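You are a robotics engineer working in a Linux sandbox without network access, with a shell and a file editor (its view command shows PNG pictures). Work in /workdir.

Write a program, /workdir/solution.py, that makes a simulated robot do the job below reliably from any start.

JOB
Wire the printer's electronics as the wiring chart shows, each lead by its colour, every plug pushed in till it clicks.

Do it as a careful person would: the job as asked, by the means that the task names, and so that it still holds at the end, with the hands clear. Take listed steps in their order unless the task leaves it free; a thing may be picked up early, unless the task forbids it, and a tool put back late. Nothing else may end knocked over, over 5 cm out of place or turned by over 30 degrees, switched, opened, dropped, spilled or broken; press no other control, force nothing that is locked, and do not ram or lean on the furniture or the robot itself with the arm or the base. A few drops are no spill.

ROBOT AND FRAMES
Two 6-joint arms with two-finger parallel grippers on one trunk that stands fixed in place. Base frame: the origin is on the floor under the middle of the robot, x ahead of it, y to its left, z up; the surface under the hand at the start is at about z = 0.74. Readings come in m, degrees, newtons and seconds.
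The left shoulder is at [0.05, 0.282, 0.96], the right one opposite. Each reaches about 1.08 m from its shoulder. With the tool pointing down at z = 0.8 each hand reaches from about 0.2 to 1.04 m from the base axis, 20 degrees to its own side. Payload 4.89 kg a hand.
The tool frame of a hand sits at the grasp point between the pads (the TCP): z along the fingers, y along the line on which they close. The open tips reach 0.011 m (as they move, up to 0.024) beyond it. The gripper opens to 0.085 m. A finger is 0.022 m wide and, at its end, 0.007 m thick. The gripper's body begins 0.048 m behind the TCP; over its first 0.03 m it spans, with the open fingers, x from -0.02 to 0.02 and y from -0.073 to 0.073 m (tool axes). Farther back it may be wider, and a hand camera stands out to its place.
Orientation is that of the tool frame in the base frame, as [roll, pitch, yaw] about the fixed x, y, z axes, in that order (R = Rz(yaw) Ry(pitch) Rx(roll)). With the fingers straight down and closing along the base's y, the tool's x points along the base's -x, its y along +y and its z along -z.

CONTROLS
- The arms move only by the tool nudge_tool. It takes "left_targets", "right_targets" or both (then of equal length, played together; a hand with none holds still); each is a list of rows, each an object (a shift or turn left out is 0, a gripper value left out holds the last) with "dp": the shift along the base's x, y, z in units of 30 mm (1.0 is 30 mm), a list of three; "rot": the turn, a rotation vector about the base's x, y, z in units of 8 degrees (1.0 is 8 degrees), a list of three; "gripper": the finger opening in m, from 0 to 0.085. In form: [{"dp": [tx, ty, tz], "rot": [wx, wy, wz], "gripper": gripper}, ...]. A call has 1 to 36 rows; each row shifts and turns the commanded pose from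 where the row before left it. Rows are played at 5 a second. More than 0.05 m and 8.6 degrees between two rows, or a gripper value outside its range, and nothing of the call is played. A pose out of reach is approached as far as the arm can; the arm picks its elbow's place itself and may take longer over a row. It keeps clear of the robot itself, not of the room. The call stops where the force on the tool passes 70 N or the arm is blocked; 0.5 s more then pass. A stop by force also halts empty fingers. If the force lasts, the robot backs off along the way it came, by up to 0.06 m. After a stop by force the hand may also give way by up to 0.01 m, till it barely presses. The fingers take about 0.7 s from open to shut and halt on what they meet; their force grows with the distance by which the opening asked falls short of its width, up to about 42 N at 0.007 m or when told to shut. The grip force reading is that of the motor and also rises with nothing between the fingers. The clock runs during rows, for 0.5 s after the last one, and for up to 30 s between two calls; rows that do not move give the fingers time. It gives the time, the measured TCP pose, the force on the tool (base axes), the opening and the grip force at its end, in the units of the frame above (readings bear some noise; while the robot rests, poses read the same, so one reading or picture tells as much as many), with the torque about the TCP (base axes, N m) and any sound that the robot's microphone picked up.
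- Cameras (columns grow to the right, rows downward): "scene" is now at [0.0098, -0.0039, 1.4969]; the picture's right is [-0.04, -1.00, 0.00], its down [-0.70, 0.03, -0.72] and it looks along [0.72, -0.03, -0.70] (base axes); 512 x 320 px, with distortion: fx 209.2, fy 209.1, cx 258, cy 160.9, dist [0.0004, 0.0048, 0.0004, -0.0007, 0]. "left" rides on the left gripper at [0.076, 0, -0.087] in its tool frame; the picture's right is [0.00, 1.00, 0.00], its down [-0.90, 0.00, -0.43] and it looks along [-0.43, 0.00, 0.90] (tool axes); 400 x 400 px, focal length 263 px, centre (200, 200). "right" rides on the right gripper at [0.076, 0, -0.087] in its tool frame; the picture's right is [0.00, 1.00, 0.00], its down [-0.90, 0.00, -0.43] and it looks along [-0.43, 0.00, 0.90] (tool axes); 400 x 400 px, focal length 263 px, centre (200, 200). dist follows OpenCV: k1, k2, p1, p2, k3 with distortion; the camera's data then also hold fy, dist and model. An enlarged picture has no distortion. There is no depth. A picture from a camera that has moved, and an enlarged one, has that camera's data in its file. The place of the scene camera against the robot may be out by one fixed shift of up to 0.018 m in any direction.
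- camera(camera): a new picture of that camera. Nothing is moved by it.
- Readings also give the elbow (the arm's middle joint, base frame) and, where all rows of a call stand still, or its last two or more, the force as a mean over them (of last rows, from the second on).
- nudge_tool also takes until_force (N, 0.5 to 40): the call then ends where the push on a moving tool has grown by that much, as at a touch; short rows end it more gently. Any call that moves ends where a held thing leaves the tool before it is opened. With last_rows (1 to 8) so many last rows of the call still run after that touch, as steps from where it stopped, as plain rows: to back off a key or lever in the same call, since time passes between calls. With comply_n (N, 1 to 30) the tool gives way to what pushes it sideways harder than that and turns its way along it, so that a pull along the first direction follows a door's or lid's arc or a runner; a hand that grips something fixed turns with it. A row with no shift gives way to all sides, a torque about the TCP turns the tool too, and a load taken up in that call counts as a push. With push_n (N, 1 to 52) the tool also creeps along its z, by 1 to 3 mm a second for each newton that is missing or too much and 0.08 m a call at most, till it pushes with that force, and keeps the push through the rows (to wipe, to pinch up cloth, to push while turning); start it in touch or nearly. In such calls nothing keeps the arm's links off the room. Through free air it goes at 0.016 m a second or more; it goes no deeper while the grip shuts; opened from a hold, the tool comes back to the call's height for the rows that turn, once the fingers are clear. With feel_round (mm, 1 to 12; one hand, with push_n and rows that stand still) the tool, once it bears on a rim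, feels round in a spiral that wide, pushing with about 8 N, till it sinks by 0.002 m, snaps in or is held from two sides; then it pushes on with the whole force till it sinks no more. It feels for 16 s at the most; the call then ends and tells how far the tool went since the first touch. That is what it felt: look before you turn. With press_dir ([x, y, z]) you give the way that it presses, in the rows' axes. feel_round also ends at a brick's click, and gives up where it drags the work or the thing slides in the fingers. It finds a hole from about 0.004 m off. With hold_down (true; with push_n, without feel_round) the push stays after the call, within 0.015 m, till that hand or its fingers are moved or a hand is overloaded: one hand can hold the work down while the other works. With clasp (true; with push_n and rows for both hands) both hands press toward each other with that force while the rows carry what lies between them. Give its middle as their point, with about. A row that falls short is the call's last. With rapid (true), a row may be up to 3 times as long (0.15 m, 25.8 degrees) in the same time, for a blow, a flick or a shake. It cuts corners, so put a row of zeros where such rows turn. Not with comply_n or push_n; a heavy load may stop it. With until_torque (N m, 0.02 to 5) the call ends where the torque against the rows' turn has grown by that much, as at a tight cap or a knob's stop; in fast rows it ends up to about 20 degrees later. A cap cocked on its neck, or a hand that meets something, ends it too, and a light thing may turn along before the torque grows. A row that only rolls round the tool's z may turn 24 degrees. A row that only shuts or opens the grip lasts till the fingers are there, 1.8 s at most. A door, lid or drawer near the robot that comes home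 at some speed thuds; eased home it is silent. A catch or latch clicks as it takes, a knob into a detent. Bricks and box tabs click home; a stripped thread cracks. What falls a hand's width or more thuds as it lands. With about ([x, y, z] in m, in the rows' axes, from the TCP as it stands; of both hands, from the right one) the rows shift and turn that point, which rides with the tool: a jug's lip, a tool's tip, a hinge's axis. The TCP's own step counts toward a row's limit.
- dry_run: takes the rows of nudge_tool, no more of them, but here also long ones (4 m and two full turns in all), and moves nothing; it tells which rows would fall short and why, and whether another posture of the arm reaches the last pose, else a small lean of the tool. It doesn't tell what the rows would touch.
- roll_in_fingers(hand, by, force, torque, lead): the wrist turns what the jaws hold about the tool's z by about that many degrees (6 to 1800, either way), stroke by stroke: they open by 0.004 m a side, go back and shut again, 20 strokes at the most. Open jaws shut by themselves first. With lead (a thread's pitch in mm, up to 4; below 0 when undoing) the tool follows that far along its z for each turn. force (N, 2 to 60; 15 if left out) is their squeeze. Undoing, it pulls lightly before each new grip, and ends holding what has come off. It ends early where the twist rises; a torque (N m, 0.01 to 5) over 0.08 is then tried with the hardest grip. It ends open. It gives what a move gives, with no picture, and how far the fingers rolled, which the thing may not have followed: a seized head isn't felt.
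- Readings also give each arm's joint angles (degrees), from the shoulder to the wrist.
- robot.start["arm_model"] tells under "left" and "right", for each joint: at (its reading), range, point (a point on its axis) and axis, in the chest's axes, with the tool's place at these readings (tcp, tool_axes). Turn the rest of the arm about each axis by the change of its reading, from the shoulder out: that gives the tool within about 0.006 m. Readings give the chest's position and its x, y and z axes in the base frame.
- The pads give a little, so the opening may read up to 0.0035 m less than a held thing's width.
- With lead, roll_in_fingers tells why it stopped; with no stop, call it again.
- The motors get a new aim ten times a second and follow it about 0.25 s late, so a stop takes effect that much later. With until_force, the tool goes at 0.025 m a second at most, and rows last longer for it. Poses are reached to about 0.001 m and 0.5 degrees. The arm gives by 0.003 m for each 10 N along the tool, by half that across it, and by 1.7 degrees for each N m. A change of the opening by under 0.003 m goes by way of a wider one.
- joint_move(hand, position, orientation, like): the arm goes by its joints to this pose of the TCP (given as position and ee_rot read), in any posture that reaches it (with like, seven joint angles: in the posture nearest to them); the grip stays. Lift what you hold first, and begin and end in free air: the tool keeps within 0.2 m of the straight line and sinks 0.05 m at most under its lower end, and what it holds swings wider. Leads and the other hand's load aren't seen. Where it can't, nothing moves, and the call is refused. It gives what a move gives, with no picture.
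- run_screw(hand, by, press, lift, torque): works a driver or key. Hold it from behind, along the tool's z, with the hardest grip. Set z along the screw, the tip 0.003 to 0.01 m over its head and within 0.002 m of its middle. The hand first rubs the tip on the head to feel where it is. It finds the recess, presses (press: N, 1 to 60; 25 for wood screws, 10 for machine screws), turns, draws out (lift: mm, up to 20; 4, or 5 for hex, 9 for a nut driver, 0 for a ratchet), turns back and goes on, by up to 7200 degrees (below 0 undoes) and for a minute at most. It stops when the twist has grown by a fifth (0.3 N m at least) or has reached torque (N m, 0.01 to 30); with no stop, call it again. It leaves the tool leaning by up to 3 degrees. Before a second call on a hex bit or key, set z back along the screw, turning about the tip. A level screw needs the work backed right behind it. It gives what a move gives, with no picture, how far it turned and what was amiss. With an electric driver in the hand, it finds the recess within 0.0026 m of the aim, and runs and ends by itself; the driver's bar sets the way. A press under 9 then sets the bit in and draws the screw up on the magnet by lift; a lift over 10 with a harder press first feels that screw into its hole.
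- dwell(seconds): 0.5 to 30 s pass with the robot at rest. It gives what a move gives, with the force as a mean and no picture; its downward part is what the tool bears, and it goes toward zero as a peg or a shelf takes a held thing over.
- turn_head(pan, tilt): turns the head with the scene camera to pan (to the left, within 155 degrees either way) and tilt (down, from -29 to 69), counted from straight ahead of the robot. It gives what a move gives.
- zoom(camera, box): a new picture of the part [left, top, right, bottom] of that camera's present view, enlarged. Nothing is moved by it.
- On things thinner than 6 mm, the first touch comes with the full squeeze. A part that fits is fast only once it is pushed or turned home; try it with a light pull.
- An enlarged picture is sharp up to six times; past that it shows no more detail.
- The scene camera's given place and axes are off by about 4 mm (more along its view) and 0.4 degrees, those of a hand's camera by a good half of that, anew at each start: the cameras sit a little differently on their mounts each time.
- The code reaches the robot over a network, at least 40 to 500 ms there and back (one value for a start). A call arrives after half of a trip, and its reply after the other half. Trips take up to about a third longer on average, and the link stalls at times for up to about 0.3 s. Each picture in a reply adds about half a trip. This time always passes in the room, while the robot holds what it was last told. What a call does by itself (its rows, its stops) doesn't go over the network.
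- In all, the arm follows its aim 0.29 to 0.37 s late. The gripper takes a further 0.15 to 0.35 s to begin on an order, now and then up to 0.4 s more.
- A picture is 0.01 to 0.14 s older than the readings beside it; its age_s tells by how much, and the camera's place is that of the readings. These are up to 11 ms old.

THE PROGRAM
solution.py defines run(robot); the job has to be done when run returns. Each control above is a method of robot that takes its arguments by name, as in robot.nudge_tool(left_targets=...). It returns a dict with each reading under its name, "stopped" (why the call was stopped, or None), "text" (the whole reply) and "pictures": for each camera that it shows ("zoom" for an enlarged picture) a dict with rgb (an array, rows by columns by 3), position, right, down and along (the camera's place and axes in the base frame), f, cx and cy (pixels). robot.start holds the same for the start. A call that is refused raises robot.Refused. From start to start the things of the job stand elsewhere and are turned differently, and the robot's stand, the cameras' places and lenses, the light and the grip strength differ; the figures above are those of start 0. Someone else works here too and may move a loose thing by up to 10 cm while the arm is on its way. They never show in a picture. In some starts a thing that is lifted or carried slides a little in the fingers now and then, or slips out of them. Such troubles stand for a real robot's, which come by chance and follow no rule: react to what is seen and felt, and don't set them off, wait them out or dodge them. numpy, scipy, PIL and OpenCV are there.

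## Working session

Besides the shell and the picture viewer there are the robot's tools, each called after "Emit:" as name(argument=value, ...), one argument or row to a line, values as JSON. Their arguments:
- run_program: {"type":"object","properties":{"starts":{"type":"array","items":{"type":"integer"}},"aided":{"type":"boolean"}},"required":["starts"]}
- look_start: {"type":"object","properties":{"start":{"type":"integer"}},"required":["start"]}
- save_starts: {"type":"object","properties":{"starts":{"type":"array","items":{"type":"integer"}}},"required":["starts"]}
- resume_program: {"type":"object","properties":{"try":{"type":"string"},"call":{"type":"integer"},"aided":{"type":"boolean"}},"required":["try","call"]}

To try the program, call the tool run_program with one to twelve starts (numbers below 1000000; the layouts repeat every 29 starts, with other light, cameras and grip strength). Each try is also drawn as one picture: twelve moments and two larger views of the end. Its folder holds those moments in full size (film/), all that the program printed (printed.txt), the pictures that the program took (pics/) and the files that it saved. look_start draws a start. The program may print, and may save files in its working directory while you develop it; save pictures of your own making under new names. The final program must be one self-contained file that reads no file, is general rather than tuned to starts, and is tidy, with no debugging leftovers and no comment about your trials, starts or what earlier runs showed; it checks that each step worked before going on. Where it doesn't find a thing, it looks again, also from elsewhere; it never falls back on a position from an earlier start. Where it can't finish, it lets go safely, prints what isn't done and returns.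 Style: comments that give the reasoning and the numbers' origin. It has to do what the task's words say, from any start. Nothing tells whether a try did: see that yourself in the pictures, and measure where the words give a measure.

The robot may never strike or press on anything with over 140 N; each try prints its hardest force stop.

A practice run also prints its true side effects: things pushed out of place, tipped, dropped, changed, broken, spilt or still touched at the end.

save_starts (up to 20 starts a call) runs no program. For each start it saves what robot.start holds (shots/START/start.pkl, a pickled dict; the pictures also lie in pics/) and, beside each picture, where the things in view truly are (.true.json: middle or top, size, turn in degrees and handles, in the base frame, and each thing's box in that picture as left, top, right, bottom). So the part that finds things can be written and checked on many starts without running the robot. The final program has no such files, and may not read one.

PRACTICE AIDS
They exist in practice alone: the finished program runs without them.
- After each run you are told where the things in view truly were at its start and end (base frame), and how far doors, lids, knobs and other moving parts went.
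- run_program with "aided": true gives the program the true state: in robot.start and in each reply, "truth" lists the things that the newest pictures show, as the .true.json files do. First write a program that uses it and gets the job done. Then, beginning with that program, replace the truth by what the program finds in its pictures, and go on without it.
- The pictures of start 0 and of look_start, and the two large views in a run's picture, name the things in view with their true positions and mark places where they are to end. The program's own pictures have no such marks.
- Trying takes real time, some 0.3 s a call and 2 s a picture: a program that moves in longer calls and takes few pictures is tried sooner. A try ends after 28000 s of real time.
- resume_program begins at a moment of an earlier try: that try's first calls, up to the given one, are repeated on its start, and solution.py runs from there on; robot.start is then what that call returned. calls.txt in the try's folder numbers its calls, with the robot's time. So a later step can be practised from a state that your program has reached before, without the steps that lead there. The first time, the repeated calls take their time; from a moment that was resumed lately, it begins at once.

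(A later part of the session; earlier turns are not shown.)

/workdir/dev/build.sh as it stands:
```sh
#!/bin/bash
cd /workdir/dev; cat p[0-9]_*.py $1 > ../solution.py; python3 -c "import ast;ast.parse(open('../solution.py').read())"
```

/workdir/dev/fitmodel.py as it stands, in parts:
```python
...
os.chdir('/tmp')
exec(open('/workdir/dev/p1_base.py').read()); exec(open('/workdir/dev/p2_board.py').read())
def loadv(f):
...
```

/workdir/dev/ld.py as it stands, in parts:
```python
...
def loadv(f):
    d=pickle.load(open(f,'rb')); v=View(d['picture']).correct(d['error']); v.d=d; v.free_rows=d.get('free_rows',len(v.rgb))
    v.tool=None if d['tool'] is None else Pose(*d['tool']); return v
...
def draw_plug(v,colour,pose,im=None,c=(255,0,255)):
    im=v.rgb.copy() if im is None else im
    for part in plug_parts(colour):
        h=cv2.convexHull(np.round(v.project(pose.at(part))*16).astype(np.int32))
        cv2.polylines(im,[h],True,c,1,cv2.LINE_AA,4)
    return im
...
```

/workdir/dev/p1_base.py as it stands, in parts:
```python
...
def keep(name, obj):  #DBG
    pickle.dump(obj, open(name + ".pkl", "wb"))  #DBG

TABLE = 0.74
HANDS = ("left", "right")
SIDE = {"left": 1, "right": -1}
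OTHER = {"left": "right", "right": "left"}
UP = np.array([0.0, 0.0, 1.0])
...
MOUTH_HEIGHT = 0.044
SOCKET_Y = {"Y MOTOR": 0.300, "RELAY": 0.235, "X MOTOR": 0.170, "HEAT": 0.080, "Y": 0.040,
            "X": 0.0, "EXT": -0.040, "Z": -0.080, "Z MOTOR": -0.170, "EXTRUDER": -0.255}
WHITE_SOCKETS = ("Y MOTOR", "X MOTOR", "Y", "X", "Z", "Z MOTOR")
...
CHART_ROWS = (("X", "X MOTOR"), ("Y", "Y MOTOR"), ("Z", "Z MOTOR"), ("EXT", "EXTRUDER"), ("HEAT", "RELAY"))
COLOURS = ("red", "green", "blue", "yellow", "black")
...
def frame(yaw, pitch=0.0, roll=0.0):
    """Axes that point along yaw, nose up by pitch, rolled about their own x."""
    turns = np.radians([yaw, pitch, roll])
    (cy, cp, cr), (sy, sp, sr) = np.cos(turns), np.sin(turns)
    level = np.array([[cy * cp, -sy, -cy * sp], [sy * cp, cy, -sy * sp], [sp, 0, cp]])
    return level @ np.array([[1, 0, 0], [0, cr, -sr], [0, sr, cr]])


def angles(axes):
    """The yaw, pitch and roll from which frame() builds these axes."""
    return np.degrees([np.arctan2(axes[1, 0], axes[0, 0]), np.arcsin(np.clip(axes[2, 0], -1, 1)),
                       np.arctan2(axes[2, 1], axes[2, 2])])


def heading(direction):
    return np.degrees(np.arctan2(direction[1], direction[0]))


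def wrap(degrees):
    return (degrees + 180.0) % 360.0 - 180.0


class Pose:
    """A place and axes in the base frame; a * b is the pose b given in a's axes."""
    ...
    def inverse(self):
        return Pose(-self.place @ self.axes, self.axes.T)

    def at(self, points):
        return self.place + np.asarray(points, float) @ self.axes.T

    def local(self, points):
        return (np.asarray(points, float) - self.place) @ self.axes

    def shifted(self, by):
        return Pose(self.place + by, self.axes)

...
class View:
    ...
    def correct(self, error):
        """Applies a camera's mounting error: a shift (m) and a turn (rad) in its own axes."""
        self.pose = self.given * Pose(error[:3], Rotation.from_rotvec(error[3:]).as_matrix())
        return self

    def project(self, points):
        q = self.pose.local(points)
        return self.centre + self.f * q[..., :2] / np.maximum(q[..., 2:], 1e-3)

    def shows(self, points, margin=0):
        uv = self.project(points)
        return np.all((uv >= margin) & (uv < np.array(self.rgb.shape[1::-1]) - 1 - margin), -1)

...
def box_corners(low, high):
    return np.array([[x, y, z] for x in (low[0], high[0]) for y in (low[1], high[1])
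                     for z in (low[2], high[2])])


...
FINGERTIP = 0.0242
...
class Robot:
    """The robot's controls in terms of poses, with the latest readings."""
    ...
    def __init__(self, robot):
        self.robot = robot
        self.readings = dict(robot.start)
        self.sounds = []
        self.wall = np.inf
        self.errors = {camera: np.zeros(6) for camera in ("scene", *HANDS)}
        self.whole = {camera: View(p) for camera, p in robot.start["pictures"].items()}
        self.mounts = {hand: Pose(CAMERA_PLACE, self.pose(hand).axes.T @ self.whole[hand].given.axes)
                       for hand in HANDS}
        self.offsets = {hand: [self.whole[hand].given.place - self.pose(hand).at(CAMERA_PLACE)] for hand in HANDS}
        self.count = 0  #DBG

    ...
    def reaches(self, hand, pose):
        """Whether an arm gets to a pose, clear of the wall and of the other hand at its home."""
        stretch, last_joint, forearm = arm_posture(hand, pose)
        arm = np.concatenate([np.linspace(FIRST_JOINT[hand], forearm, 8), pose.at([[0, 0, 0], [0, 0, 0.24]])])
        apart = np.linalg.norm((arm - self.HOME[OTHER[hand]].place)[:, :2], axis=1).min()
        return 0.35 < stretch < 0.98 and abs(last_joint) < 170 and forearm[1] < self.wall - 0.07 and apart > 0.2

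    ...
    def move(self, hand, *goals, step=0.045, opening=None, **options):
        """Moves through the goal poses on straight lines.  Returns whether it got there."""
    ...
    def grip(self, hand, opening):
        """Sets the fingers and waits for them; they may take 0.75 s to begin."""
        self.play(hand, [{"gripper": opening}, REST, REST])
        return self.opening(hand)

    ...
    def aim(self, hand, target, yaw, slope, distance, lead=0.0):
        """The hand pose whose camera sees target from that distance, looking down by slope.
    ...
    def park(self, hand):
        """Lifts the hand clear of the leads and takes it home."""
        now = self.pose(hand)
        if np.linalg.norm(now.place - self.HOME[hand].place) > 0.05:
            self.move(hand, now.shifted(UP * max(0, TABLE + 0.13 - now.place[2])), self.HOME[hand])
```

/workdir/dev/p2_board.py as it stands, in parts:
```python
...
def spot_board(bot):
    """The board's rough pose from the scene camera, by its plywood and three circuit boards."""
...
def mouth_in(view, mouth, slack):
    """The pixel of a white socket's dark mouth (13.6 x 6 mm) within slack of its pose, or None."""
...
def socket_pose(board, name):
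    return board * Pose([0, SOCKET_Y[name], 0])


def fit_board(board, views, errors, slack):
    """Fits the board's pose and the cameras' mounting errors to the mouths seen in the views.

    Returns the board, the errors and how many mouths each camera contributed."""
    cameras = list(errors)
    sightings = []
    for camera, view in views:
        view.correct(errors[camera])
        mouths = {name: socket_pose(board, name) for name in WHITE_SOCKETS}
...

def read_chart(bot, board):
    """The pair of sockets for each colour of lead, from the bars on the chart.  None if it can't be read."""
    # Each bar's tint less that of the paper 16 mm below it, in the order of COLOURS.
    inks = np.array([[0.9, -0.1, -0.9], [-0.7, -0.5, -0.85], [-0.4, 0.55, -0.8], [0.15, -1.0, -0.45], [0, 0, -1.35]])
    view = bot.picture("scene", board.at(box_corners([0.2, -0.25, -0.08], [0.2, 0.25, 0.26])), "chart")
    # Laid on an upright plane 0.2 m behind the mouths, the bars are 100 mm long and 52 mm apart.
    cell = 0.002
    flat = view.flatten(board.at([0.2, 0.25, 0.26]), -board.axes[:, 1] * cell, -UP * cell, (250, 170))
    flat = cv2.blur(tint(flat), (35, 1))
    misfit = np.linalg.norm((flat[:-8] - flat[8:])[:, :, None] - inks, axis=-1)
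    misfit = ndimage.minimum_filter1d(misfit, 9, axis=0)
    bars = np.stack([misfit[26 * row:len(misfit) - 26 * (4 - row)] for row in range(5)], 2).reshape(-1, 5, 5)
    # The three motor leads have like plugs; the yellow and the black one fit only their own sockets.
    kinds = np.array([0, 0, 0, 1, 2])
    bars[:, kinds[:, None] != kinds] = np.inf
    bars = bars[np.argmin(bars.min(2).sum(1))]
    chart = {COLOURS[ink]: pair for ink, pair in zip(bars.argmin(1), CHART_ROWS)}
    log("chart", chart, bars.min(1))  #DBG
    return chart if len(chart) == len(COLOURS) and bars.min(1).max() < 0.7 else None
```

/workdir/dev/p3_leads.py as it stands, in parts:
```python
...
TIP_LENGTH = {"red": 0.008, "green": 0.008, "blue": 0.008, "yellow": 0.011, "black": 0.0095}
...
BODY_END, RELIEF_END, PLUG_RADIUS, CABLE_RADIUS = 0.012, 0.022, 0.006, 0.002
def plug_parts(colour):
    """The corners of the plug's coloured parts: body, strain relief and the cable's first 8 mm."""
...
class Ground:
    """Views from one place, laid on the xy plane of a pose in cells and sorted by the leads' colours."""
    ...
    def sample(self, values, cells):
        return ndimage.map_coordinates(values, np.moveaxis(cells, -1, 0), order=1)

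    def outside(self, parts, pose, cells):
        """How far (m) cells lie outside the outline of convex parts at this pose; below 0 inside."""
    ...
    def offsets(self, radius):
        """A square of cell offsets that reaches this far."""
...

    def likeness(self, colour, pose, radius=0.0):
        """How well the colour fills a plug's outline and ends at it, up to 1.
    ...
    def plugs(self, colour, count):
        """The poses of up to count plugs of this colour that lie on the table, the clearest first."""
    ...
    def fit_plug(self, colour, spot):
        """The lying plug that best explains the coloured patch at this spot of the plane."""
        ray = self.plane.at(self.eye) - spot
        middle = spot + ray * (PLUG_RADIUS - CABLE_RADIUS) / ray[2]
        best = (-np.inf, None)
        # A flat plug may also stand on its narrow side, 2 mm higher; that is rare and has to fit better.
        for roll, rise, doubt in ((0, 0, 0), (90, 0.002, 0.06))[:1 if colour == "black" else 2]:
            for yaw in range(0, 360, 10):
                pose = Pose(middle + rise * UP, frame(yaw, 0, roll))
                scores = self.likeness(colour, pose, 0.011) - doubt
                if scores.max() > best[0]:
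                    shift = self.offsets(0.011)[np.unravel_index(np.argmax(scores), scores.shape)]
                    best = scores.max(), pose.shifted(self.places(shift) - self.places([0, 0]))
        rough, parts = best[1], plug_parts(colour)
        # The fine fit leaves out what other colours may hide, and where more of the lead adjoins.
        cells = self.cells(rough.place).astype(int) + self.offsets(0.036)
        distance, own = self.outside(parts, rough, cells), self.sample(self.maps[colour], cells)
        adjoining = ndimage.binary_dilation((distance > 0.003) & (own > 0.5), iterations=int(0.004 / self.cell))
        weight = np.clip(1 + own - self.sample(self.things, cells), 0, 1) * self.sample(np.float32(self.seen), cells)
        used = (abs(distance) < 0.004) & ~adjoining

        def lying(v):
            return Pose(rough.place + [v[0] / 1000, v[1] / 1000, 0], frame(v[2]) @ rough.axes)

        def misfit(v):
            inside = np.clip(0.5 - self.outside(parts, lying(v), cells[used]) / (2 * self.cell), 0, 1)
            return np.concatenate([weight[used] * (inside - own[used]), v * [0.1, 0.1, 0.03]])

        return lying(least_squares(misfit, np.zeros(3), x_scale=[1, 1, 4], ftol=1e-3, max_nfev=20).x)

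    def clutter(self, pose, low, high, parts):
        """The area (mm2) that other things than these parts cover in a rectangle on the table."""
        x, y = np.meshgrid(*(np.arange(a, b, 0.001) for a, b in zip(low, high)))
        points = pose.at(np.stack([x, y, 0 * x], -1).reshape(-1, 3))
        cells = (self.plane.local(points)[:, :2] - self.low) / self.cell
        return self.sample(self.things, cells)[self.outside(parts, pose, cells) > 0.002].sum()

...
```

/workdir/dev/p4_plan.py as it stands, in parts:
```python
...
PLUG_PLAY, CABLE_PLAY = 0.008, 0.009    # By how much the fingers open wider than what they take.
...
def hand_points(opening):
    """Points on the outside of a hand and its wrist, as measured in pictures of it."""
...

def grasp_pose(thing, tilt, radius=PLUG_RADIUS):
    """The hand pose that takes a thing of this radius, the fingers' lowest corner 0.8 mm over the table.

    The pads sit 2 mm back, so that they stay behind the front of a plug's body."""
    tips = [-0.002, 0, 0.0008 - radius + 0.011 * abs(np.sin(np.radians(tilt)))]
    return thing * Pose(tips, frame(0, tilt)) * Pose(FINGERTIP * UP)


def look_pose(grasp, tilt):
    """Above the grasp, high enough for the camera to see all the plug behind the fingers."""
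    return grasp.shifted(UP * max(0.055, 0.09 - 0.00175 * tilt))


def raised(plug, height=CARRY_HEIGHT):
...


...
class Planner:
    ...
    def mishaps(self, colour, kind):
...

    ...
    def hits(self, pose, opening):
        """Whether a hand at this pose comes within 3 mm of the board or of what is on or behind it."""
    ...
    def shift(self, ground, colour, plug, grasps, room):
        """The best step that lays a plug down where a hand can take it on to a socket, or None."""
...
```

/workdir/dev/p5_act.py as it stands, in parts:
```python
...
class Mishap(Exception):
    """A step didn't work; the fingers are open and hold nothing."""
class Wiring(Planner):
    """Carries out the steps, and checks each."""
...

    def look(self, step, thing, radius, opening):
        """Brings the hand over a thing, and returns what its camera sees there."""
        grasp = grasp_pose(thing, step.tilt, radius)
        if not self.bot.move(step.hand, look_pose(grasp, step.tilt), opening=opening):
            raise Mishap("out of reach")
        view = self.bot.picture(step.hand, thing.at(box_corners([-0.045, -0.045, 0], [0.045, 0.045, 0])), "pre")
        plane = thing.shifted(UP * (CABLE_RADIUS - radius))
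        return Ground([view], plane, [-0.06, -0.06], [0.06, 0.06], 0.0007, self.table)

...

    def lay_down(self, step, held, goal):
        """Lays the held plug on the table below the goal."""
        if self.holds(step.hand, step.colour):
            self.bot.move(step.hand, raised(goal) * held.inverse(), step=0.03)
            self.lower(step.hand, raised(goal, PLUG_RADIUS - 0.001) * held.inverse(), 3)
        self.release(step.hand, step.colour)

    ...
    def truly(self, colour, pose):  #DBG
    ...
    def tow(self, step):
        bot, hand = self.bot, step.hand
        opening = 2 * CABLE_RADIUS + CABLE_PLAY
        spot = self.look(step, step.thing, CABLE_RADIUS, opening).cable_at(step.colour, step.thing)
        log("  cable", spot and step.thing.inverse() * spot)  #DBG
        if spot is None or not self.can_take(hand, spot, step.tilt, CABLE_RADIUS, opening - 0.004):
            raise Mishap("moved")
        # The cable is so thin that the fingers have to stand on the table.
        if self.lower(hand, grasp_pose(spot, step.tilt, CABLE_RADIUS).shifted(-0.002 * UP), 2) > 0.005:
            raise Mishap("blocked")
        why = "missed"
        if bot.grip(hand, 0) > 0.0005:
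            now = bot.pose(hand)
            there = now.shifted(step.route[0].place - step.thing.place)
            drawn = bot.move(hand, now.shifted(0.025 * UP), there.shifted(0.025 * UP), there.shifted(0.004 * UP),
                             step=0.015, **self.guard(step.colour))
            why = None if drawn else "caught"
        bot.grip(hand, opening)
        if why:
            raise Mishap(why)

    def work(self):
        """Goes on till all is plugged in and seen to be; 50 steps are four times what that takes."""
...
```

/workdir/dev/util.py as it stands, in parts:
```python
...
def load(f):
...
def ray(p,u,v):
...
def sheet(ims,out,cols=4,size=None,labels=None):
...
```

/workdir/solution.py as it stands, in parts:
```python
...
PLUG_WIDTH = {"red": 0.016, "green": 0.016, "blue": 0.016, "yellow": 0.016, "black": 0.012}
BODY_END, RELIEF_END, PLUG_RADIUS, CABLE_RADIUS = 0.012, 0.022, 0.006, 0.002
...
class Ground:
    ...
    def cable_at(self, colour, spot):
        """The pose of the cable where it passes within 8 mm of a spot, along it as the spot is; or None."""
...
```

```bash
cd /workdir/dev; python3 - <<'E'
s=open('p2_board.py').read()
a=s.index("def fit_board("); b=s.index("def read_chart(")
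new='''def sightings(board, views, slack):
    """The white sockets' mouths that the views show, as (camera, view, place on the board, pixel)."""
    found = []
    for camera, view in views:
        for name in WHITE_SOCKETS:
            mouth = socket_pose(board, name)
            if view.shows(mouth.at([[0, 0.012, 0], [0, -0.012, 0]]), 4).all():
                pixel = mouth_in(view, mouth, slack)
                if pixel is not None:
                    found.append((camera, view, [0, SOCKET_Y[name], 0], pixel))
    return found


def fit_board(board, seen):
    """Fits the board's pose and the cameras' mounting errors to sightings, and corrects their views.

    Returns the board, the errors, and how many mouths the fit explains for each camera."""
    # The task states how far the mounts may be off; the scene camera has an extra fixed shift.
    spread = np.array([[0.01] * 3 + [0.007] * 3] + [[0.002, 0.002, 0.003] + [0.004] * 3] * 2)

    def unpack(v):
        return Pose(v[:3], frame(v[3])), dict(zip(CAMERAS, v[4:].reshape(3, 6) * spread))

    def misses(pose, errors):
        """How far each ray passes by its mouth, in standard errors.

        The hands' places are read to 0.1 mm; a scene camera pixel spans about 1 mm."""
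        return np.array([(view.correct(errors[camera]).project(pose.at(place)) - pixel) / view.f
                         * view.pose.local(pose.at(place))[2] / (0.0008 if camera == "scene" else 0.0002)
                         for camera, view, place, pixel in seen]).reshape(-1, 2)

    def misfit(v):
        return np.concatenate([[(v[2] - TABLE - MOUTH_HEIGHT) / 0.001], v[4:] / 2, misses(*unpack(v)).ravel()])

    begin = np.concatenate([board.place, [board.yaw], np.zeros(18)])
    board, errors = unpack(least_squares(misfit, begin, loss="soft_l1", x_scale=[1e-3] * 3 + [0.1] + [1] * 18).x)
    explained = [sighting[0] for sighting, miss in zip(seen, misses(board, errors)) if np.hypot(*miss) < 2]
    log("fit_board", board, {c: "%d/%d" % (explained.count(c), sum(s[0] == c for s in seen)) for c in CAMERAS}, {c: np.round(np.r_[e[:3] * 1000, np.degrees(e[3:])], 2) for c, e in errors.items()})  #DBG
    return board, errors, {camera: explained.count(camera) for camera in CAMERAS}


def look_at_sockets(bot, hand, board):
    """Views of the mouths with one hand's camera.

    A mounting error turns with the hand while the board stays, so views from very different
    directions tell the two apart."""
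    views = []
    for yaw, slope, distance in ((-40, 50, 0.25), (0, 62, 0.24), (40, 45, 0.25), (0, 22, 0.22)):
        for y in SIDE[hand] * np.arange(0.085, 0.28, 0.02) + 0.015:
            pose = bot.aim(hand, board.at([0, y, 0]), board.yaw + yaw, slope, distance, 10)
            if bot.reaches(hand, pose):
                bot.move(hand, pose, opening=0.085)
                views.append((hand, bot.picture(hand, board.at([[0, y - 0.13, 0], [0, y + 0.13, 0]]), "cal")))
                break
    bot.park(hand)
    return views


def measure_board(bot):
    """Finds the board to about 0.3 mm and calibrates the cameras on it.  None if it isn't found."""
    bot.errors = {camera: np.zeros(6) for camera in CAMERAS}
    board = spot_board(bot)
    if board is None:
        return None
    far = [("scene", bot.picture("scene", board.at(box_corners([0, y - 0.17, 0], [0, y + 0.17, 0])), "cal"))
           for y in (-0.07, 0.19)]
    seen = sightings(board, far, 0.012)
    board = fit_board(board, seen)[0]
    bot.wall = board.place[1] + 0.72
    near = [view for hand in HANDS for view in look_at_sockets(bot, hand, board)]
    # The scene camera's errors add up to 32 mm at most; the hands see most mouths where the board truly is.
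    shifts = np.arange(-0.032, 0.033, 0.008)
    board = max((board.shifted([x, y, 0]) for x in shifts for y in shifts),
                key=lambda trial: len(sightings(trial, near, 0.007)))
    board = fit_board(board, seen + sightings(board, near, 0.007))[0]
    board, errors, counts = fit_board(board, sightings(board, far + near, 0.003))
    bot.errors = errors
    return board if counts["scene"] >= 4 and min(counts[hand] for hand in HANDS) >= 7 else None


'''
s=s[:a]+new+s[b:]
open('p2_board.py','w').write(s)
s=open('p1_base.py').read()
s=s.replace('HANDS = ("left", "right")\n','HANDS = ("left", "right")\nCAMERAS = ("scene", *HANDS)\n').replace('for camera in ("scene", *HANDS)}','for camera in CAMERAS}')
open('p1_base.py','w').write(s)
E
cat > t_cal.py <<'E'
import sys
PAT=sys.argv[1:]
exec(open('/workdir/dev/ld.py').read())
out=[]
log=lambda *a: out.append(a)
for RD in sorted(sum([glob.glob(p) for p in PAT],[])):
    fs=sorted(glob.glob(RD+'/v*_board.pkl'))[:1]+sorted(glob.glob(RD+'/v*_cal.pkl'))[:10]
    V=[loadv(f).correct(np.zeros(6)) for f in fs]
    class Fake:
        def picture(s,*a): return V.pop(0)
    look_at_sockets=lambda bot,hand,board:[(hand,v) for v in V if v.d['camera']==hand]
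    t=time.time(); b=measure_board(Fake()); 
    print(RD[-11:],b,out[-2][2],out[-1][2],out[-1][3]['scene'][:3],round(time.time()-t,1))
E
python3 t_cal.py '/workdir/runs/01[34]_*'
```

```text
/013_start0 [0.8747 0.0796 0.7838 | -0.1 0.0 0.0] {'scene': '8/8', 'left': '10/11', 'right': '14/14'} {'scene': '8/8', 'left': '10/12', 'right': '14/14'} [ 3.9   2.69 -6.29] 3.1
/013_start3 [0.8248 0.0296 0.7840 | -0.0 0.0 0.0] {'scene': '8/8', 'left': '12/12', 'right': '14/14'} {'scene': '8/8', 'left': '12/12', 'right': '14/14'} [-6.74 -6.83  2.95] 3.0
/013_start5 [0.8750 0.0799 0.7840 | -0.1 0.0 0.0] {'scene': '8/8', 'left': '11/12', 'right': '15/15'} {'scene': '8/8', 'left': '11/12', 'right': '16/16'} [7.48 1.8  1.98] 3.1
/013_start7 [0.7748 -0.0703 0.7841 | 0.1 0.0 0.0] {'scene': '7/7', 'left': '12/12', 'right': '14/14'} {'scene': '7/7', 'left': '12/12', 'right': '14/14'} [-1.18  2.49 -6.64] 2.9
/014_start1 [0.8746 -0.0204 0.7841 | -0.0 0.0 0.0] {'scene': '8/8', 'left': '9/9', 'right': '14/14'} {'scene': '8/8', 'left': '12/12', 'right': '15/15'} [-5.15 -4.01 10.19] 3.1
014_start14 [0.8250 0.0802 0.7843 | 0.1 0.0 0.0] {'scene': '8/8', 'left': '5/5', 'right': '13/13'} {'scene': '8/8', 'left': '7/7', 'right': '16/16'} [ 1.04 -3.51 10.23] 3.1
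014_start17 [0.7750 0.0796 0.7836 | -0.1 0.0 0.0] {'scene': '7/7', 'left': '12/12', 'right': '16/16'} {'scene': '7/7', 'left': '12/12', 'right': '16/16'} [ 3.86  2.02 -1.32] 2.9
014_start19 [0.8749 0.0799 0.7842 | 0.1 0.0 0.0] {'scene': '8/8', 'left': '12/12', 'right': '9/9'} {'scene': '8/8', 'left': '11/11', 'right': '12/12'} [5.1  5.96 2.51] 3.1
/014_start2 [0.8248 0.0295 0.7840 | -0.0 0.0 0.0] {'scene': '8/8', 'left': '11/11', 'right': '12/12'} {'scene': '8/8', 'left': '12/12', 'right': '12/12'} [-10.26  12.25  -0.41] 3.0
/014_start4 [0.8744 0.0295 0.7834 | 0.1 0.0 0.0] {'scene': '8/8', 'left': '12/12', 'right': '14/14'} {'scene': '8/8', 'left': '11/12', 'right': '16/16'} [8.92 0.26 0.61] 3.1
/014_start6 None {'scene': '7/7', 'left': '6/6', 'right': '13/13'} {'scene': '7/7', 'left': '6/6', 'right': '13/13'} [-6.75  6.5  -2.17] 3.0
/014_start8 [0.8750 0.0802 0.7838 | -0.0 0.0 0.0] {'scene': '7/7', 'left': '12/12', 'right': '14/14'} {'scene': '7/7', 'left': '12/12', 'right': '14/14'} [-1.64  9.1   1.3 ] 3.2
```

```bash
cd /workdir/dev; python3 - <<'E'
s=open('p2_board.py').read()
s=s.replace('''    board = fit_board(board, seen + sightings(board, near, 0.007))[0]
    board, errors, counts = fit_board(board, sightings(board, far + near, 0.003))
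    bot.errors = errors
''','''    board = fit_board(board, seen + sightings(board, near, 0.007))[0]
    for slack in (0.012, 0.004):
        board, bot.errors, counts = fit_board(board, sightings(board, far + near, slack))
''')
open('p2_board.py','w').write(s)
E
python3 t_cal.py '/workdir/runs/01[234]_*' | cut -c1-170
```

```text
/012_start0 [0.8746 0.0797 0.7840 | -0.1 0.0 0.0] {'scene': '8/8', 'left': '10/12', 'right': '14/14'} {'scene': '8/8', 'left': '11/11', 'right': '14/14'} [ 3.62  2.7  -6.
/012_start5 [0.8750 0.0800 0.7844 | -0.0 0.0 0.0] {'scene': '8/8', 'left': '12/12', 'right': '16/16'} {'scene': '8/8', 'left': '12/12', 'right': '16/16'} [7.64 1.73 1.62]
/012_start7 [0.7747 -0.0704 0.7841 | 0.0 0.0 0.0] {'scene': '7/7', 'left': '12/12', 'right': '14/14'} {'scene': '7/7', 'left': '12/12', 'right': '14/14'} [-1.56  2.47 -6.
/013_start0 [0.8748 0.0796 0.7838 | -0.1 0.0 0.0] {'scene': '8/8', 'left': '10/12', 'right': '14/14'} {'scene': '8/8', 'left': '10/11', 'right': '14/14'} [ 3.76  2.7  -6.
/013_start3 [0.8248 0.0296 0.7840 | -0.0 0.0 0.0] {'scene': '8/8', 'left': '12/12', 'right': '14/14'} {'scene': '8/8', 'left': '12/12', 'right': '14/14'} [-6.74 -6.83  2.
/013_start5 [0.8750 0.0799 0.7840 | -0.1 0.0 0.0] {'scene': '8/8', 'left': '11/12', 'right': '16/16'} {'scene': '8/8', 'left': '11/12', 'right': '16/16'} [7.48 1.8  1.97]
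/013_start7 [0.7748 -0.0703 0.7841 | 0.1 0.0 0.0] {'scene': '7/7', 'left': '12/12', 'right': '14/14'} {'scene': '7/7', 'left': '12/12', 'right': '14/14'} [-1.19  2.49 -6.
/014_start1 [0.8746 -0.0204 0.7841 | -0.0 0.0 0.0] {'scene': '8/8', 'left': '12/12', 'right': '15/15'} {'scene': '8/8', 'left': '12/12', 'right': '15/15'} [-5.15 -4.01 10
014_start14 [0.8250 0.0802 0.7843 | 0.1 0.0 0.0] {'scene': '8/8', 'left': '12/12', 'right': '16/16'} {'scene': '8/8', 'left': '12/12', 'right': '16/16'} [ 0.95 -3.54 10.3
014_start17 [0.7750 0.0796 0.7836 | -0.1 0.0 0.0] {'scene': '7/7', 'left': '12/12', 'right': '16/16'} {'scene': '7/7', 'left': '12/12', 'right': '16/16'} [ 3.86  2.02 -1.
014_start19 [0.8748 0.0799 0.7842 | 0.0 0.0 0.0] {'scene': '8/8', 'left': '11/11', 'right': '15/16'} {'scene': '8/8', 'left': '11/11', 'right': '15/16'} [4.69 6.03 2.55] 
/014_start2 [0.8248 0.0295 0.7840 | -0.0 0.0 0.0] {'scene': '8/8', 'left': '12/12', 'right': '12/12'} {'scene': '8/8', 'left': '12/12', 'right': '12/12'} [-10.26  12.25  
/014_start4 [0.8744 0.0295 0.7834 | 0.1 0.0 0.0] {'scene': '8/8', 'left': '11/12', 'right': '16/16'} {'scene': '8/8', 'left': '11/12', 'right': '16/16'} [8.92 0.26 0.6 ] 
/014_start6 [0.7747 0.0299 0.7838 | -0.1 0.0 0.0] {'scene': '7/7', 'left': '12/12', 'right': '13/13'} {'scene': '7/7', 'left': '12/12', 'right': '13/13'} [-6.47  6.59 -2.
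/014_start8 [0.8750 0.0802 0.7838 | -0.0 0.0 0.0] {'scene': '7/7', 'left': '12/12', 'right': '14/14'} {'scene': '7/7', 'left': '12/12', 'right': '14/14'} [-1.64  9.1   1.
```

```bash
cd /workdir/dev; python3 - <<'E'
s=open('p3_leads.py').read()
a=s.index("        rough, parts = best[1], plug_parts(colour)"); b=s.index("    def clutter(")
s=s[:a]+'''        misfit = self.matcher(colour, best[1], 0.004)

        def lying(v):
            return Pose(best[1].place + [v[0] / 1000, v[1] / 1000, 0], frame(v[2]) @ best[1].axes)

        return lying(least_squares(lambda v: np.concatenate([misfit(lying(v)), v * [0.1, 0.1, 0.03]]),
                                   np.zeros(3), x_scale=[1, 1, 4], ftol=1e-3, max_nfev=20).x)

    def matcher(self, colour, rough, reach):
        """A function for the misfit of a plug's outline in the cells within reach of that at a rough pose.

        It leaves out what other colours may hide, and where more of the lead adjoins."""
        parts, cells = plug_parts(colour), self.cells(rough.place).astype(int) + self.offsets(0.04)
        distance, own = self.outside(parts, rough, cells), self.sample(self.maps[colour], cells)
        adjoining = ndimage.binary_dilation((distance > reach - 0.001) & (own > 0.5), iterations=int(0.004 / self.cell))
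        weight = np.clip(1 + own - self.sample(self.things, cells), 0, 1) * self.sample(np.float32(self.seen), cells)
        used = (abs(distance) < reach) & ~adjoining

        def misfit(pose):
            inside = np.clip(0.5 - self.outside(parts, pose, cells[used]) / (2 * self.cell), 0, 1)
            return weight[used] * (inside - own[used])

        return misfit

'''+s[b:]
s+='''

def locate_plug(grounds, colour, roughs):
    """A plug's whole pose from two close views, each with its rough pose as if it lay flat.

    A bent or twisted cable may hold a plug tilted any way."""
    rays = [rough.place - ground.plane.at(ground.eye) for ground, rough in zip(grounds, roughs)]
    # Each view gives a ray through the plug's middle, and a plane that holds its axis.
    along = np.linalg.lstsq(np.transpose([rays[0], -rays[1]]), roughs[1].place - roughs[0].place, rcond=None)[0]
    middle = np.mean([rough.place + part * ray for rough, part, ray in zip(roughs, along, rays)], 0)
    axis = np.cross(*(np.cross(ray, rough.axes[:, 0]) for ray, rough in zip(rays, roughs)))
    axis *= np.sign(axis @ (roughs[0].axes[:, 0] + roughs[1].axes[:, 0])) / np.linalg.norm(axis)
    pointing = frame(heading(axis), np.degrees(np.arcsin(axis[2])))
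    starts = [roughs[1]] + [Pose(middle, pointing @ frame(0, 0, roll))
                            for roll in ((0,) if colour == "black" else (0, 45, 90, -45))]
    solid = np.concatenate([*plug_parts(colour)[:2], box_corners([0, -0.005, -0.002], [BODY_END + TIP_LENGTH[colour], 0.005, 0.002])])

    def refine(pose, reach):
        matchers = [ground.matcher(colour, pose, reach) for ground in grounds]

        def varied(v):
            return pose * Pose(v[:3] / 1000, frame(*v[3:]))

        def misfit(v):
            gap = (varied(v).at(solid)[:, 2].min() - TABLE) / 0.001
            # As a rule the plug touches the table, but it may lie on a cable or hang from its own.
            contact = CONTACT * (np.tanh(gap) if gap > 0 else gap)
            return np.concatenate([*(matcher(varied(v)) for matcher in matchers), [contact], 0.02 * v])

        return varied(least_squares(misfit, np.zeros(6), x_scale=[1, 1, 1, 4, 4, 8], ftol=1e-3, max_nfev=20).x)

    fits = [refine(refine(start, 0.007), 0.004) for start in starts]
    scores = [np.mean([ground.likeness(colour, fit).item() for ground in grounds]) for fit in fits]
    log("  fits", [(f, round(float(s), 3)) for f, s in zip(fits, scores)])  #DBG
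    best = fits[np.argmax(scores)]
    # A plug fits either way up, and the round one at any roll.
    yaw, pitch, roll = angles(best.axes)
    return Pose(best.place, frame(yaw, pitch, 0 if colour == "black" else wrap(2 * roll) / 2))
CONTACT = 2.0  #DBG
'''
open('p3_leads.py','w').write(s)
E
cat > t_6d.py <<'E'
import sys
A=sys.argv[1:]
exec(open('/workdir/dev/ld.py').read())
def ground_of(v,table):
    c=np.array([200,200])-0.5; ray=v.pose.axes@np.r_[(c-v.centre)/v.f,1]; aim=v.pose.place+ray*(TABLE+0.002-v.pose.place[2])/ray[2]
    return Ground([v],Pose(aim,frame(v.tool.yaw)),[-0.06,-0.06],[0.06,0.06],0.0007,table)
ims=[];labels=[]
log=lambda *a: print(*a) if os.environ.get('V') else None
for a in A[1:]:
    f,colour=a.split(':'); RD='/workdir/runs/'+f.split('/')[0]
    board=Pose(*pickle.load(open(sorted(glob.glob(RD+'/s0*.pkl'))[0],'rb'))['board']); table=board.shifted(-MOUTH_HEIGHT*UP)
    V=[loadv(RD+'/v%04d_pre.pkl'%int(n)) for n in f.split('/')[1].split(',')]
    G=[ground_of(v,table) for v in V]
    R=[min(g.plugs(colour,2),key=lambda p:np.linalg.norm(p.place-g.plane.place)) for g in G]
    t0=time.time(); p=locate_plug(G,colour,R)
    T=V[0].d['truth']; T=[t for t in (T['things'] if isinstance(T,dict) else T) if t['name']==colour+' plug']
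    t=min(T,key=lambda t:np.linalg.norm(t['centre']-p.place))
    print(a,p,'err',np.round((p.local(t['centre'])+[0.005-TIP_LENGTH[colour]/2,0,0])*1000,1),'true pitch',t['tilt']-90,t['foot_top_z'],'views',round(wrap(V[0].tool.yaw-V[1].tool.yaw)),round(time.time()-t0,1))
    for v in V: ims.append(draw_plug(v,colour,p)); labels.append(a)
sheet(ims,A[0],cols=4,labels=labels,size=330)
E
python3 t_6d.py /tmp/w/a.png 014_start1/221,223:yellow 014_start1/281,283:yellow 014_start1/348,350:yellow 014_start1/373,375:yellow 014_start1/405,407:yellow 012_start7/192,194:green
```

```text
014_start1/221,223:yellow [0.6687 -0.2473 0.7540 | -75.2 -28.4 1.6] err [0.1 0.2 0.4] true pitch -28 [0.738, 0.769] views -52 1.0
014_start1/281,283:yellow [0.6867 -0.3001 0.7531 | -75.1 -25.4 2.2] err [0.4 0.  0.3] true pitch -25 [0.738, 0.768] views -46 1.2
014_start1/348,350:yellow [0.5958 -0.2379 0.7536 | -110.2 -26.8 1.4] err [-0.2  0.2 -0.5] true pitch -26 [0.738, 0.768] views -44 1.2
014_start1/373,375:yellow [0.7396 -0.2975 0.7539 | -26.8 -4.3 7.8] err [ 1.5 -0.8 -0.6] true pitch -17 [0.737, 0.768] views 167 1.5
014_start1/405,407:yellow [0.5756 -0.2330 0.7523 | -63.8 -17.7 46.0] err [-0.5  0.8  0.2] true pitch -17 [0.737, 0.769] views -19 1.2
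012_start7/192,194:green [0.6297 -0.0601 0.7470 | -42.5 2.9 -9.4] err [ 1.1  1.8 -0.7] true pitch 0 [0.74, 0.752] views 120 1.3
```

View /tmp/w/a.png

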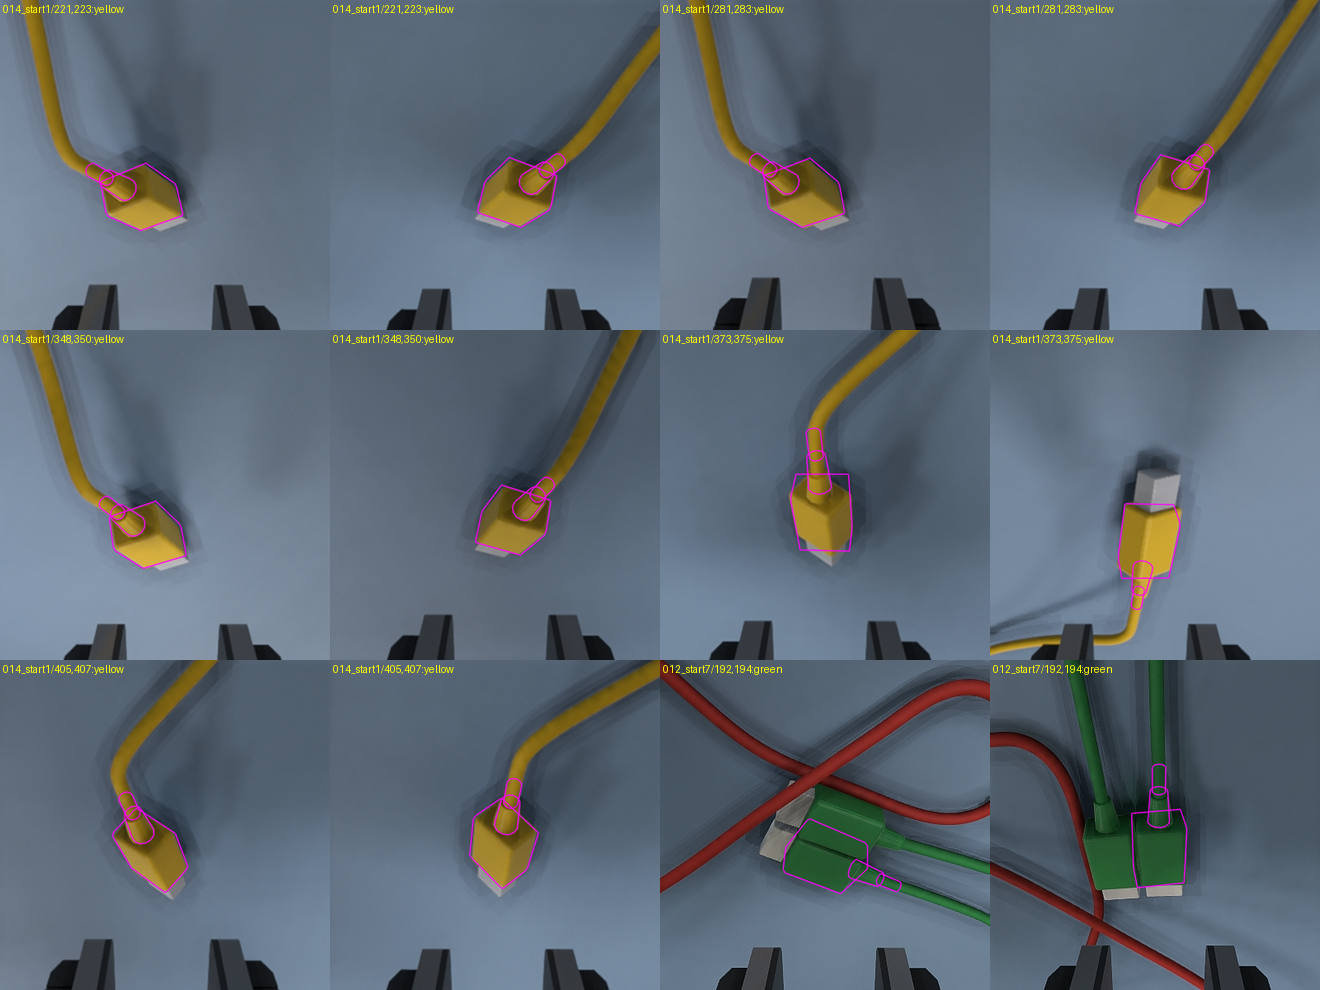

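```bash
cd /workdir/dev; python3 - <<'E'
s=open('p4_plan.py').read()
a=s.index("def grasp_pose("); b=s.index("def look_pose(")
s=s[:a]+'''def over_table(pose, opening, gap):
    """How much higher a hand has to be to keep this gap to the table."""
    return TABLE + gap - pose.at(hand_points(opening))[:, 2].min()


def grasp_pose(thing, tilt, radius=PLUG_RADIUS):
    """The hand pose that takes a thing of this radius, the fingers' lowest corner 0.8 mm over its underside.

    The pads sit 2 mm back, so that they stay behind the front of a plug's body."""
    tips = [-0.002, 0, 0.0008 - radius + 0.011 * abs(np.sin(np.radians(tilt)))]
    return thing * Pose(tips, frame(0, tilt)) * Pose(FINGERTIP * UP)


def levelled(plug):
    """The pose in which a plug would lie flat there."""
    return Pose([*plug.place[:2], TABLE + PLUG_RADIUS], frame(plug.yaw))


'''+s[b:]
open('p4_plan.py','w').write(s)

s=open('p1_base.py').read()
s=s.replace('''        """Whether an arm gets to a pose, clear of the wall and of the other hand at its home."""''','''        """Whether an arm gets to a pose, clear of the table, the wall and the other hand at its home."""''')
s=s.replace("        return 0.35 < stretch < 0.98 and abs(last_joint) < 170 and forearm[1] < self.wall - 0.07 and apart > 0.2",
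"        return (0.35 < stretch < 0.98 and abs(last_joint) < 170 and apart > 0.2\n                and forearm[1] < self.wall - 0.07 and forearm[2] > TABLE + 0.1)")
open('p1_base.py','w').write(s)

s=open('p5_act.py').read()
a=s.index("    def look(self"); b=s.index("    def lay_down(")
s=s[:a]+'''    def look(self, hand, pose, spot, opening):
        """Brings the hand to a pose, and returns what its camera sees round a spot on the table."""
        if not self.bot.move(hand, pose, opening=opening):
            raise Mishap("out of reach")
        view = self.bot.picture(hand, spot.at(box_corners([-0.045, -0.045, 0], [0.045, 0.045, 0])), "pre")
        return Ground([view], raised(spot, CABLE_RADIUS), [-0.06, -0.06], [0.06, 0.06], 0.0007, self.table)

    def inspect(self, step, opening):
        """Looks closely at a plug, from one side and from behind.  Returns its pose."""
        hand, colour, plug = step.hand, step.colour, step.thing
        # A plug that isn't quite as the survey showed it is looked at anew from where it is.
        for _ in range(3):
            expected = levelled(plug)
            behind = look_pose(grasp_pose(expected, step.tilt), step.tilt)
            # 0.08 m to the side gives 25 degrees of parallax and keeps the plug in the picture.
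            beside = [behind.shifted(aside * expected.axes[:, 1] + 0.01 * UP) for aside in (0.08, -0.08, 0.05, -0.05)]
            beside = [pose for pose in beside if self.bot.reaches(hand, pose) and not self.hits(pose, opening)]
            if not (beside and self.bot.reaches(hand, behind)) or self.hits(behind, opening):
                raise Mishap("out of reach")
            grounds, roughs = [], [expected]
            for pose in (beside[0], behind):
                grounds.append(self.look(hand, pose, expected, opening))
                roughs.append(min(grounds[-1].plugs(colour, 2), default=None,
                                  key=lambda found: np.linalg.norm(found.place - roughs[-1].place)))
                if roughs[-1] is None or np.linalg.norm(roughs[-1].place - step.thing.place) > 0.035:
                    log("  seen", None, getattr(grounds[-1], "scores", None))  #DBG
                    raise Mishap("moved")
            plug = locate_plug(grounds, colour, roughs[1:])
            log("  seen", expected.inverse() * plug, grounds[-1].scores, self.truly(colour, plug))  #DBG
            keep("e%04d" % self.bot.count, (colour, (expected.place, expected.axes)))  #DBG
            if np.linalg.norm((plug.place - expected.place)[:2]) < 0.02 and abs(wrap(plug.yaw - expected.yaw)) < 25:
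                break
        return plug

    def lower(self, hand, goal, force, up=UP):
        """Goes down to the goal, the last 14 mm gently.  Returns how far above it something was touched."""
        self.bot.move(hand, goal.shifted(0.014 * up), step=0.02)
        self.bot.move(hand, goal, step=0.003, until_force=force)
        return (self.bot.pose(hand).place - goal.place) @ up

    def release(self, hand, colour):
        self.bot.grip(hand, PLUG_WIDTH[colour] + PLUG_PLAY)

    def holds(self, hand, colour):
        return self.bot.opening(hand) > PLUG_WIDTH[colour] - 0.003

    def take_plug(self, step):
        """Grips a plug as it lies.  Returns its pose in the hand."""
        bot, hand, colour = self.bot, step.hand, step.colour
        opening = PLUG_WIDTH[colour] + PLUG_PLAY
        plug = self.inspect(step, opening)
        yaw, pitch, roll = angles(plug.axes)
        # The fingers go to the pair of sides that stands more upright.  They roll by 20 degrees at most,
        # as the lower one meets the table; the pads turn the plug by the rest.
        slant = wrap(4 * roll) / 4 if abs(roll) > 48 else roll
        facing = Pose(plug.place, frame(yaw, pitch, np.clip(slant, -20, 20)))
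        up = facing.axes[:, 2]
        grasp = grasp_pose(facing, step.tilt)
        grasp = grasp.shifted(up * max(0, over_table(grasp, opening, 0.0008)) / up[2])
        if not bot.reaches(hand, grasp) or self.hits(grasp, opening):
            raise Mishap("out of reach")
        # Fingers that stand on a cable still get half of the plug.
        above = self.lower(hand, grasp, 5, up)
        if above > 0.0055:
            raise Mishap("blocked")
        if above > 0.0015:
            bot.move(hand, bot.pose(hand).shifted(0.001 * up))
        width = bot.grip(hand, 0)
        log("  gripped", plug, width, "above %.4f" % above)  #DBG
        # The pads centre the plug and turn it square to them; its height and pitch stay.
        held = bot.pose(hand).inverse() * Pose(plug.place, facing.axes)
        held = Pose(held.place * [1, 0, 1], frame(0, angles(held.axes)[1]))
        if -0.0025 < width - PLUG_WIDTH[colour] < 0.0012:
            return held
        # Across its narrow sides a flat plug measures 12 mm, and from edge to edge 20.
        if colour != "black" and 0.0105 < width < 0.021:
            self.roll_over(step, plug, held)
            raise Mishap("on its side")
        self.release(hand, colour)
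        raise Mishap("missed")

    def roll_over(self, step, plug, held):
        """Rolls the held plug from its side towards lying flat, and lets go just over the table.

        The shorter way comes first; as the cable may spring back, the ways take turns."""
        bot, hand = self.bot, step.hand
        opening = PLUG_WIDTH[step.colour] + PLUG_PLAY
        way = -np.sign(angles(plug.axes)[2]) * (-1) ** self.mishaps(step.colour, "on its side")
        for roll in way * np.array([60, 50, 40, -60, -50, -40, 0]):
            goal = levelled(plug) * Pose([0, 0, 0], frame(0, 0, roll)) * held.inverse()
            goal = goal.shifted(UP * over_table(goal, opening, 0.005))
            if bot.reaches(hand, goal) and not self.hits(goal, opening):
                break
        log("  roll_over", roll, goal)  #DBG
        bot.move(hand, bot.pose(hand).shifted(0.015 * UP), goal.shifted(0.01 * UP), goal, step=0.01)
        self.release(hand, step.colour)
        bot.move(hand, goal.shifted(0.03 * goal.axes[:, 2]), step=0.015)
        bot.move(hand, look_pose(grasp_pose(levelled(plug), step.tilt), step.tilt))

'''+s[b:]
s=s.replace("spot = self.look(step, step.thing, CABLE_RADIUS, opening).cable_at(step.colour, step.thing)",
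"above = look_pose(grasp_pose(step.thing, step.tilt, CABLE_RADIUS), step.tilt)\n        spot = self.look(hand, above, step.thing, opening).cable_at(step.colour, step.thing)")
open('p5_act.py','w').write(s)
E
cat > mkresume.py <<'E'
# usage: mkresume.py RUNDIR N [extra.py] -- builds solution.py that goes on from survey N (resume at call N-2)
import sys,pickle,glob,os,subprocess,numpy as np
RD,n=sys.argv[1],int(sys.argv[2])
s=pickle.load(open(RD+'/s%04d.pkl'%n,'rb'))
err={}
for f in sorted(glob.glob(RD+'/v*.pkl'))[14:]:
    if len(err)==3: break
    d=pickle.load(open(f,'rb')); err.setdefault(d['camera'],[float(x) for x in d['error']])
extra=open(sys.argv[3]).read() if len(sys.argv)>3 else 'def experiment(w): w.work()\n'
open('/tmp/w/resume.py','w').write(extra+f'''

def run(robot):
    start = dict(robot.start); start["pictures"] = {{}}
    for c in CAMERAS: start["pictures"].update(robot.camera(camera=c)["pictures"])
    start = {{**robot.dwell(seconds=0.5), "pictures": start["pictures"]}}
    class R:
        def __getattr__(s, k): return start if k == "start" else getattr(robot, k)
    bot = Robot(R())
    bot.count = {n}+2
    bot.errors = {{c: np.array(e) for c, e in {err}.items()}}
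    board = Pose({s['board'][0].tolist()}, np.array({s['board'][1].tolist()}))
    bot.wall = board.place[1] + 0.72
    wiring = Wiring(bot, board, dict(zip(COLOURS, CHART_ROWS)))
    wiring.plugged = set({sorted(s['plugged'])})
    experiment(wiring)
    print(sorted(set(SOCKET_Y) - wiring.plugged))
''')
subprocess.run(['/workdir/dev/build.sh','/tmp/w/resume.py'])
E
python3 mkresume.py /workdir/runs/014_start1 497; sed -n '490,500p' /workdir/runs/014_start1/calls.txt | cut -c1-150; head -5 /workdir/runs/014_start1/calls.txt | cut -c1-200
```

```text
490 1211.9 s nudge_tool
491 1214.1 s nudge_tool
492 1216.0 s nudge_tool
493 1222.1 s nudge_tool
494 1224.0 s nudge_tool
495 1228.2 s nudge_tool
496 1228.6 s zoom
497 1229.0 s zoom
498 1234.3 s nudge_tool
499 1234.5 s zoom
500 1236.6 s nudge_tool
1 2.4 s nudge_tool
2 5.1 s nudge_tool
3 5.4 s zoom
4 6.3 s zoom
5 6.8 s zoom
```

Emit:
resume_program(
  try="014_start1",
  call=497,
  aided=true,
)

```text
start 1: the program ran to its end; ended at 1634 s after 152 calls; force stops 0; side effects: none; picture: runs/015_start1/film.png
truly, at the start (base frame, m): red lead middle [0.824, -0.159, 0.743]; red plug middle [0.817, -0.044, 0.746], turned -7.0 degrees; red plug middle [0.857, -0.049, 0.746], turned -7.0 degrees; green lead middle [0.686, 0.089, 0.743]; green plug middle [0.657, -0.021, 0.746], turned 175.0 degrees; green plug middle [0.697, -0.025, 0.746], turned 175.0 degrees; blue lead middle [0.789, 0.15, 0.743]; blue plug middle [0.748, 0.043, 0.746], turned 169.0 degrees; blue plug middle [0.787, 0.036, 0.746], turned 169.0 degrees; yellow lead middle [0.561, 0.197, 0.743]; yellow plug middle [0.592, 0.085, 0.746], turned -154.0 degrees; yellow plug middle [0.628, 0.102, 0.746], turned -154.0 degrees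; black lead middle [0.668, -0.273, 0.743]; black plug middle [0.679, -0.158, 0.746], turned -15.0 degrees; black plug middle [0.717, -0.169, 0.746], turned -15.0 degrees
truly, at the end (base frame, m): red lead middle [0.758, 0.064, 0.764]; red plug middle [0.862, 0.15, 0.784], turned -90.0 degrees; red plug middle [0.862, -0.02, 0.784], turned -90.0 degrees; green lead middle [0.792, 0.153, 0.762]; green plug middle [0.862, 0.28, 0.784], turned -90.0 degrees; green plug middle [0.862, 0.02, 0.784], turned -90.0 degrees; blue lead middle [0.754, -0.14, 0.76]; blue plug middle [0.862, -0.19, 0.784], turned -90.0 degrees; blue plug middle [0.862, -0.1, 0.784], turned -90.0 degrees; yellow lead middle [0.766, -0.168, 0.772]; yellow plug middle [0.863, -0.06, 0.784], turned -90.0 degrees; yellow plug middle [0.863, -0.275, 0.784], turned -90.0 degrees; black lead middle [0.759, 0.137, 0.771]; black plug middle [0.862, 0.06, 0.783], turned -90.0 degrees; black plug middle [0.863, 0.215, 0.784], turned -90.0 degrees
[]
```

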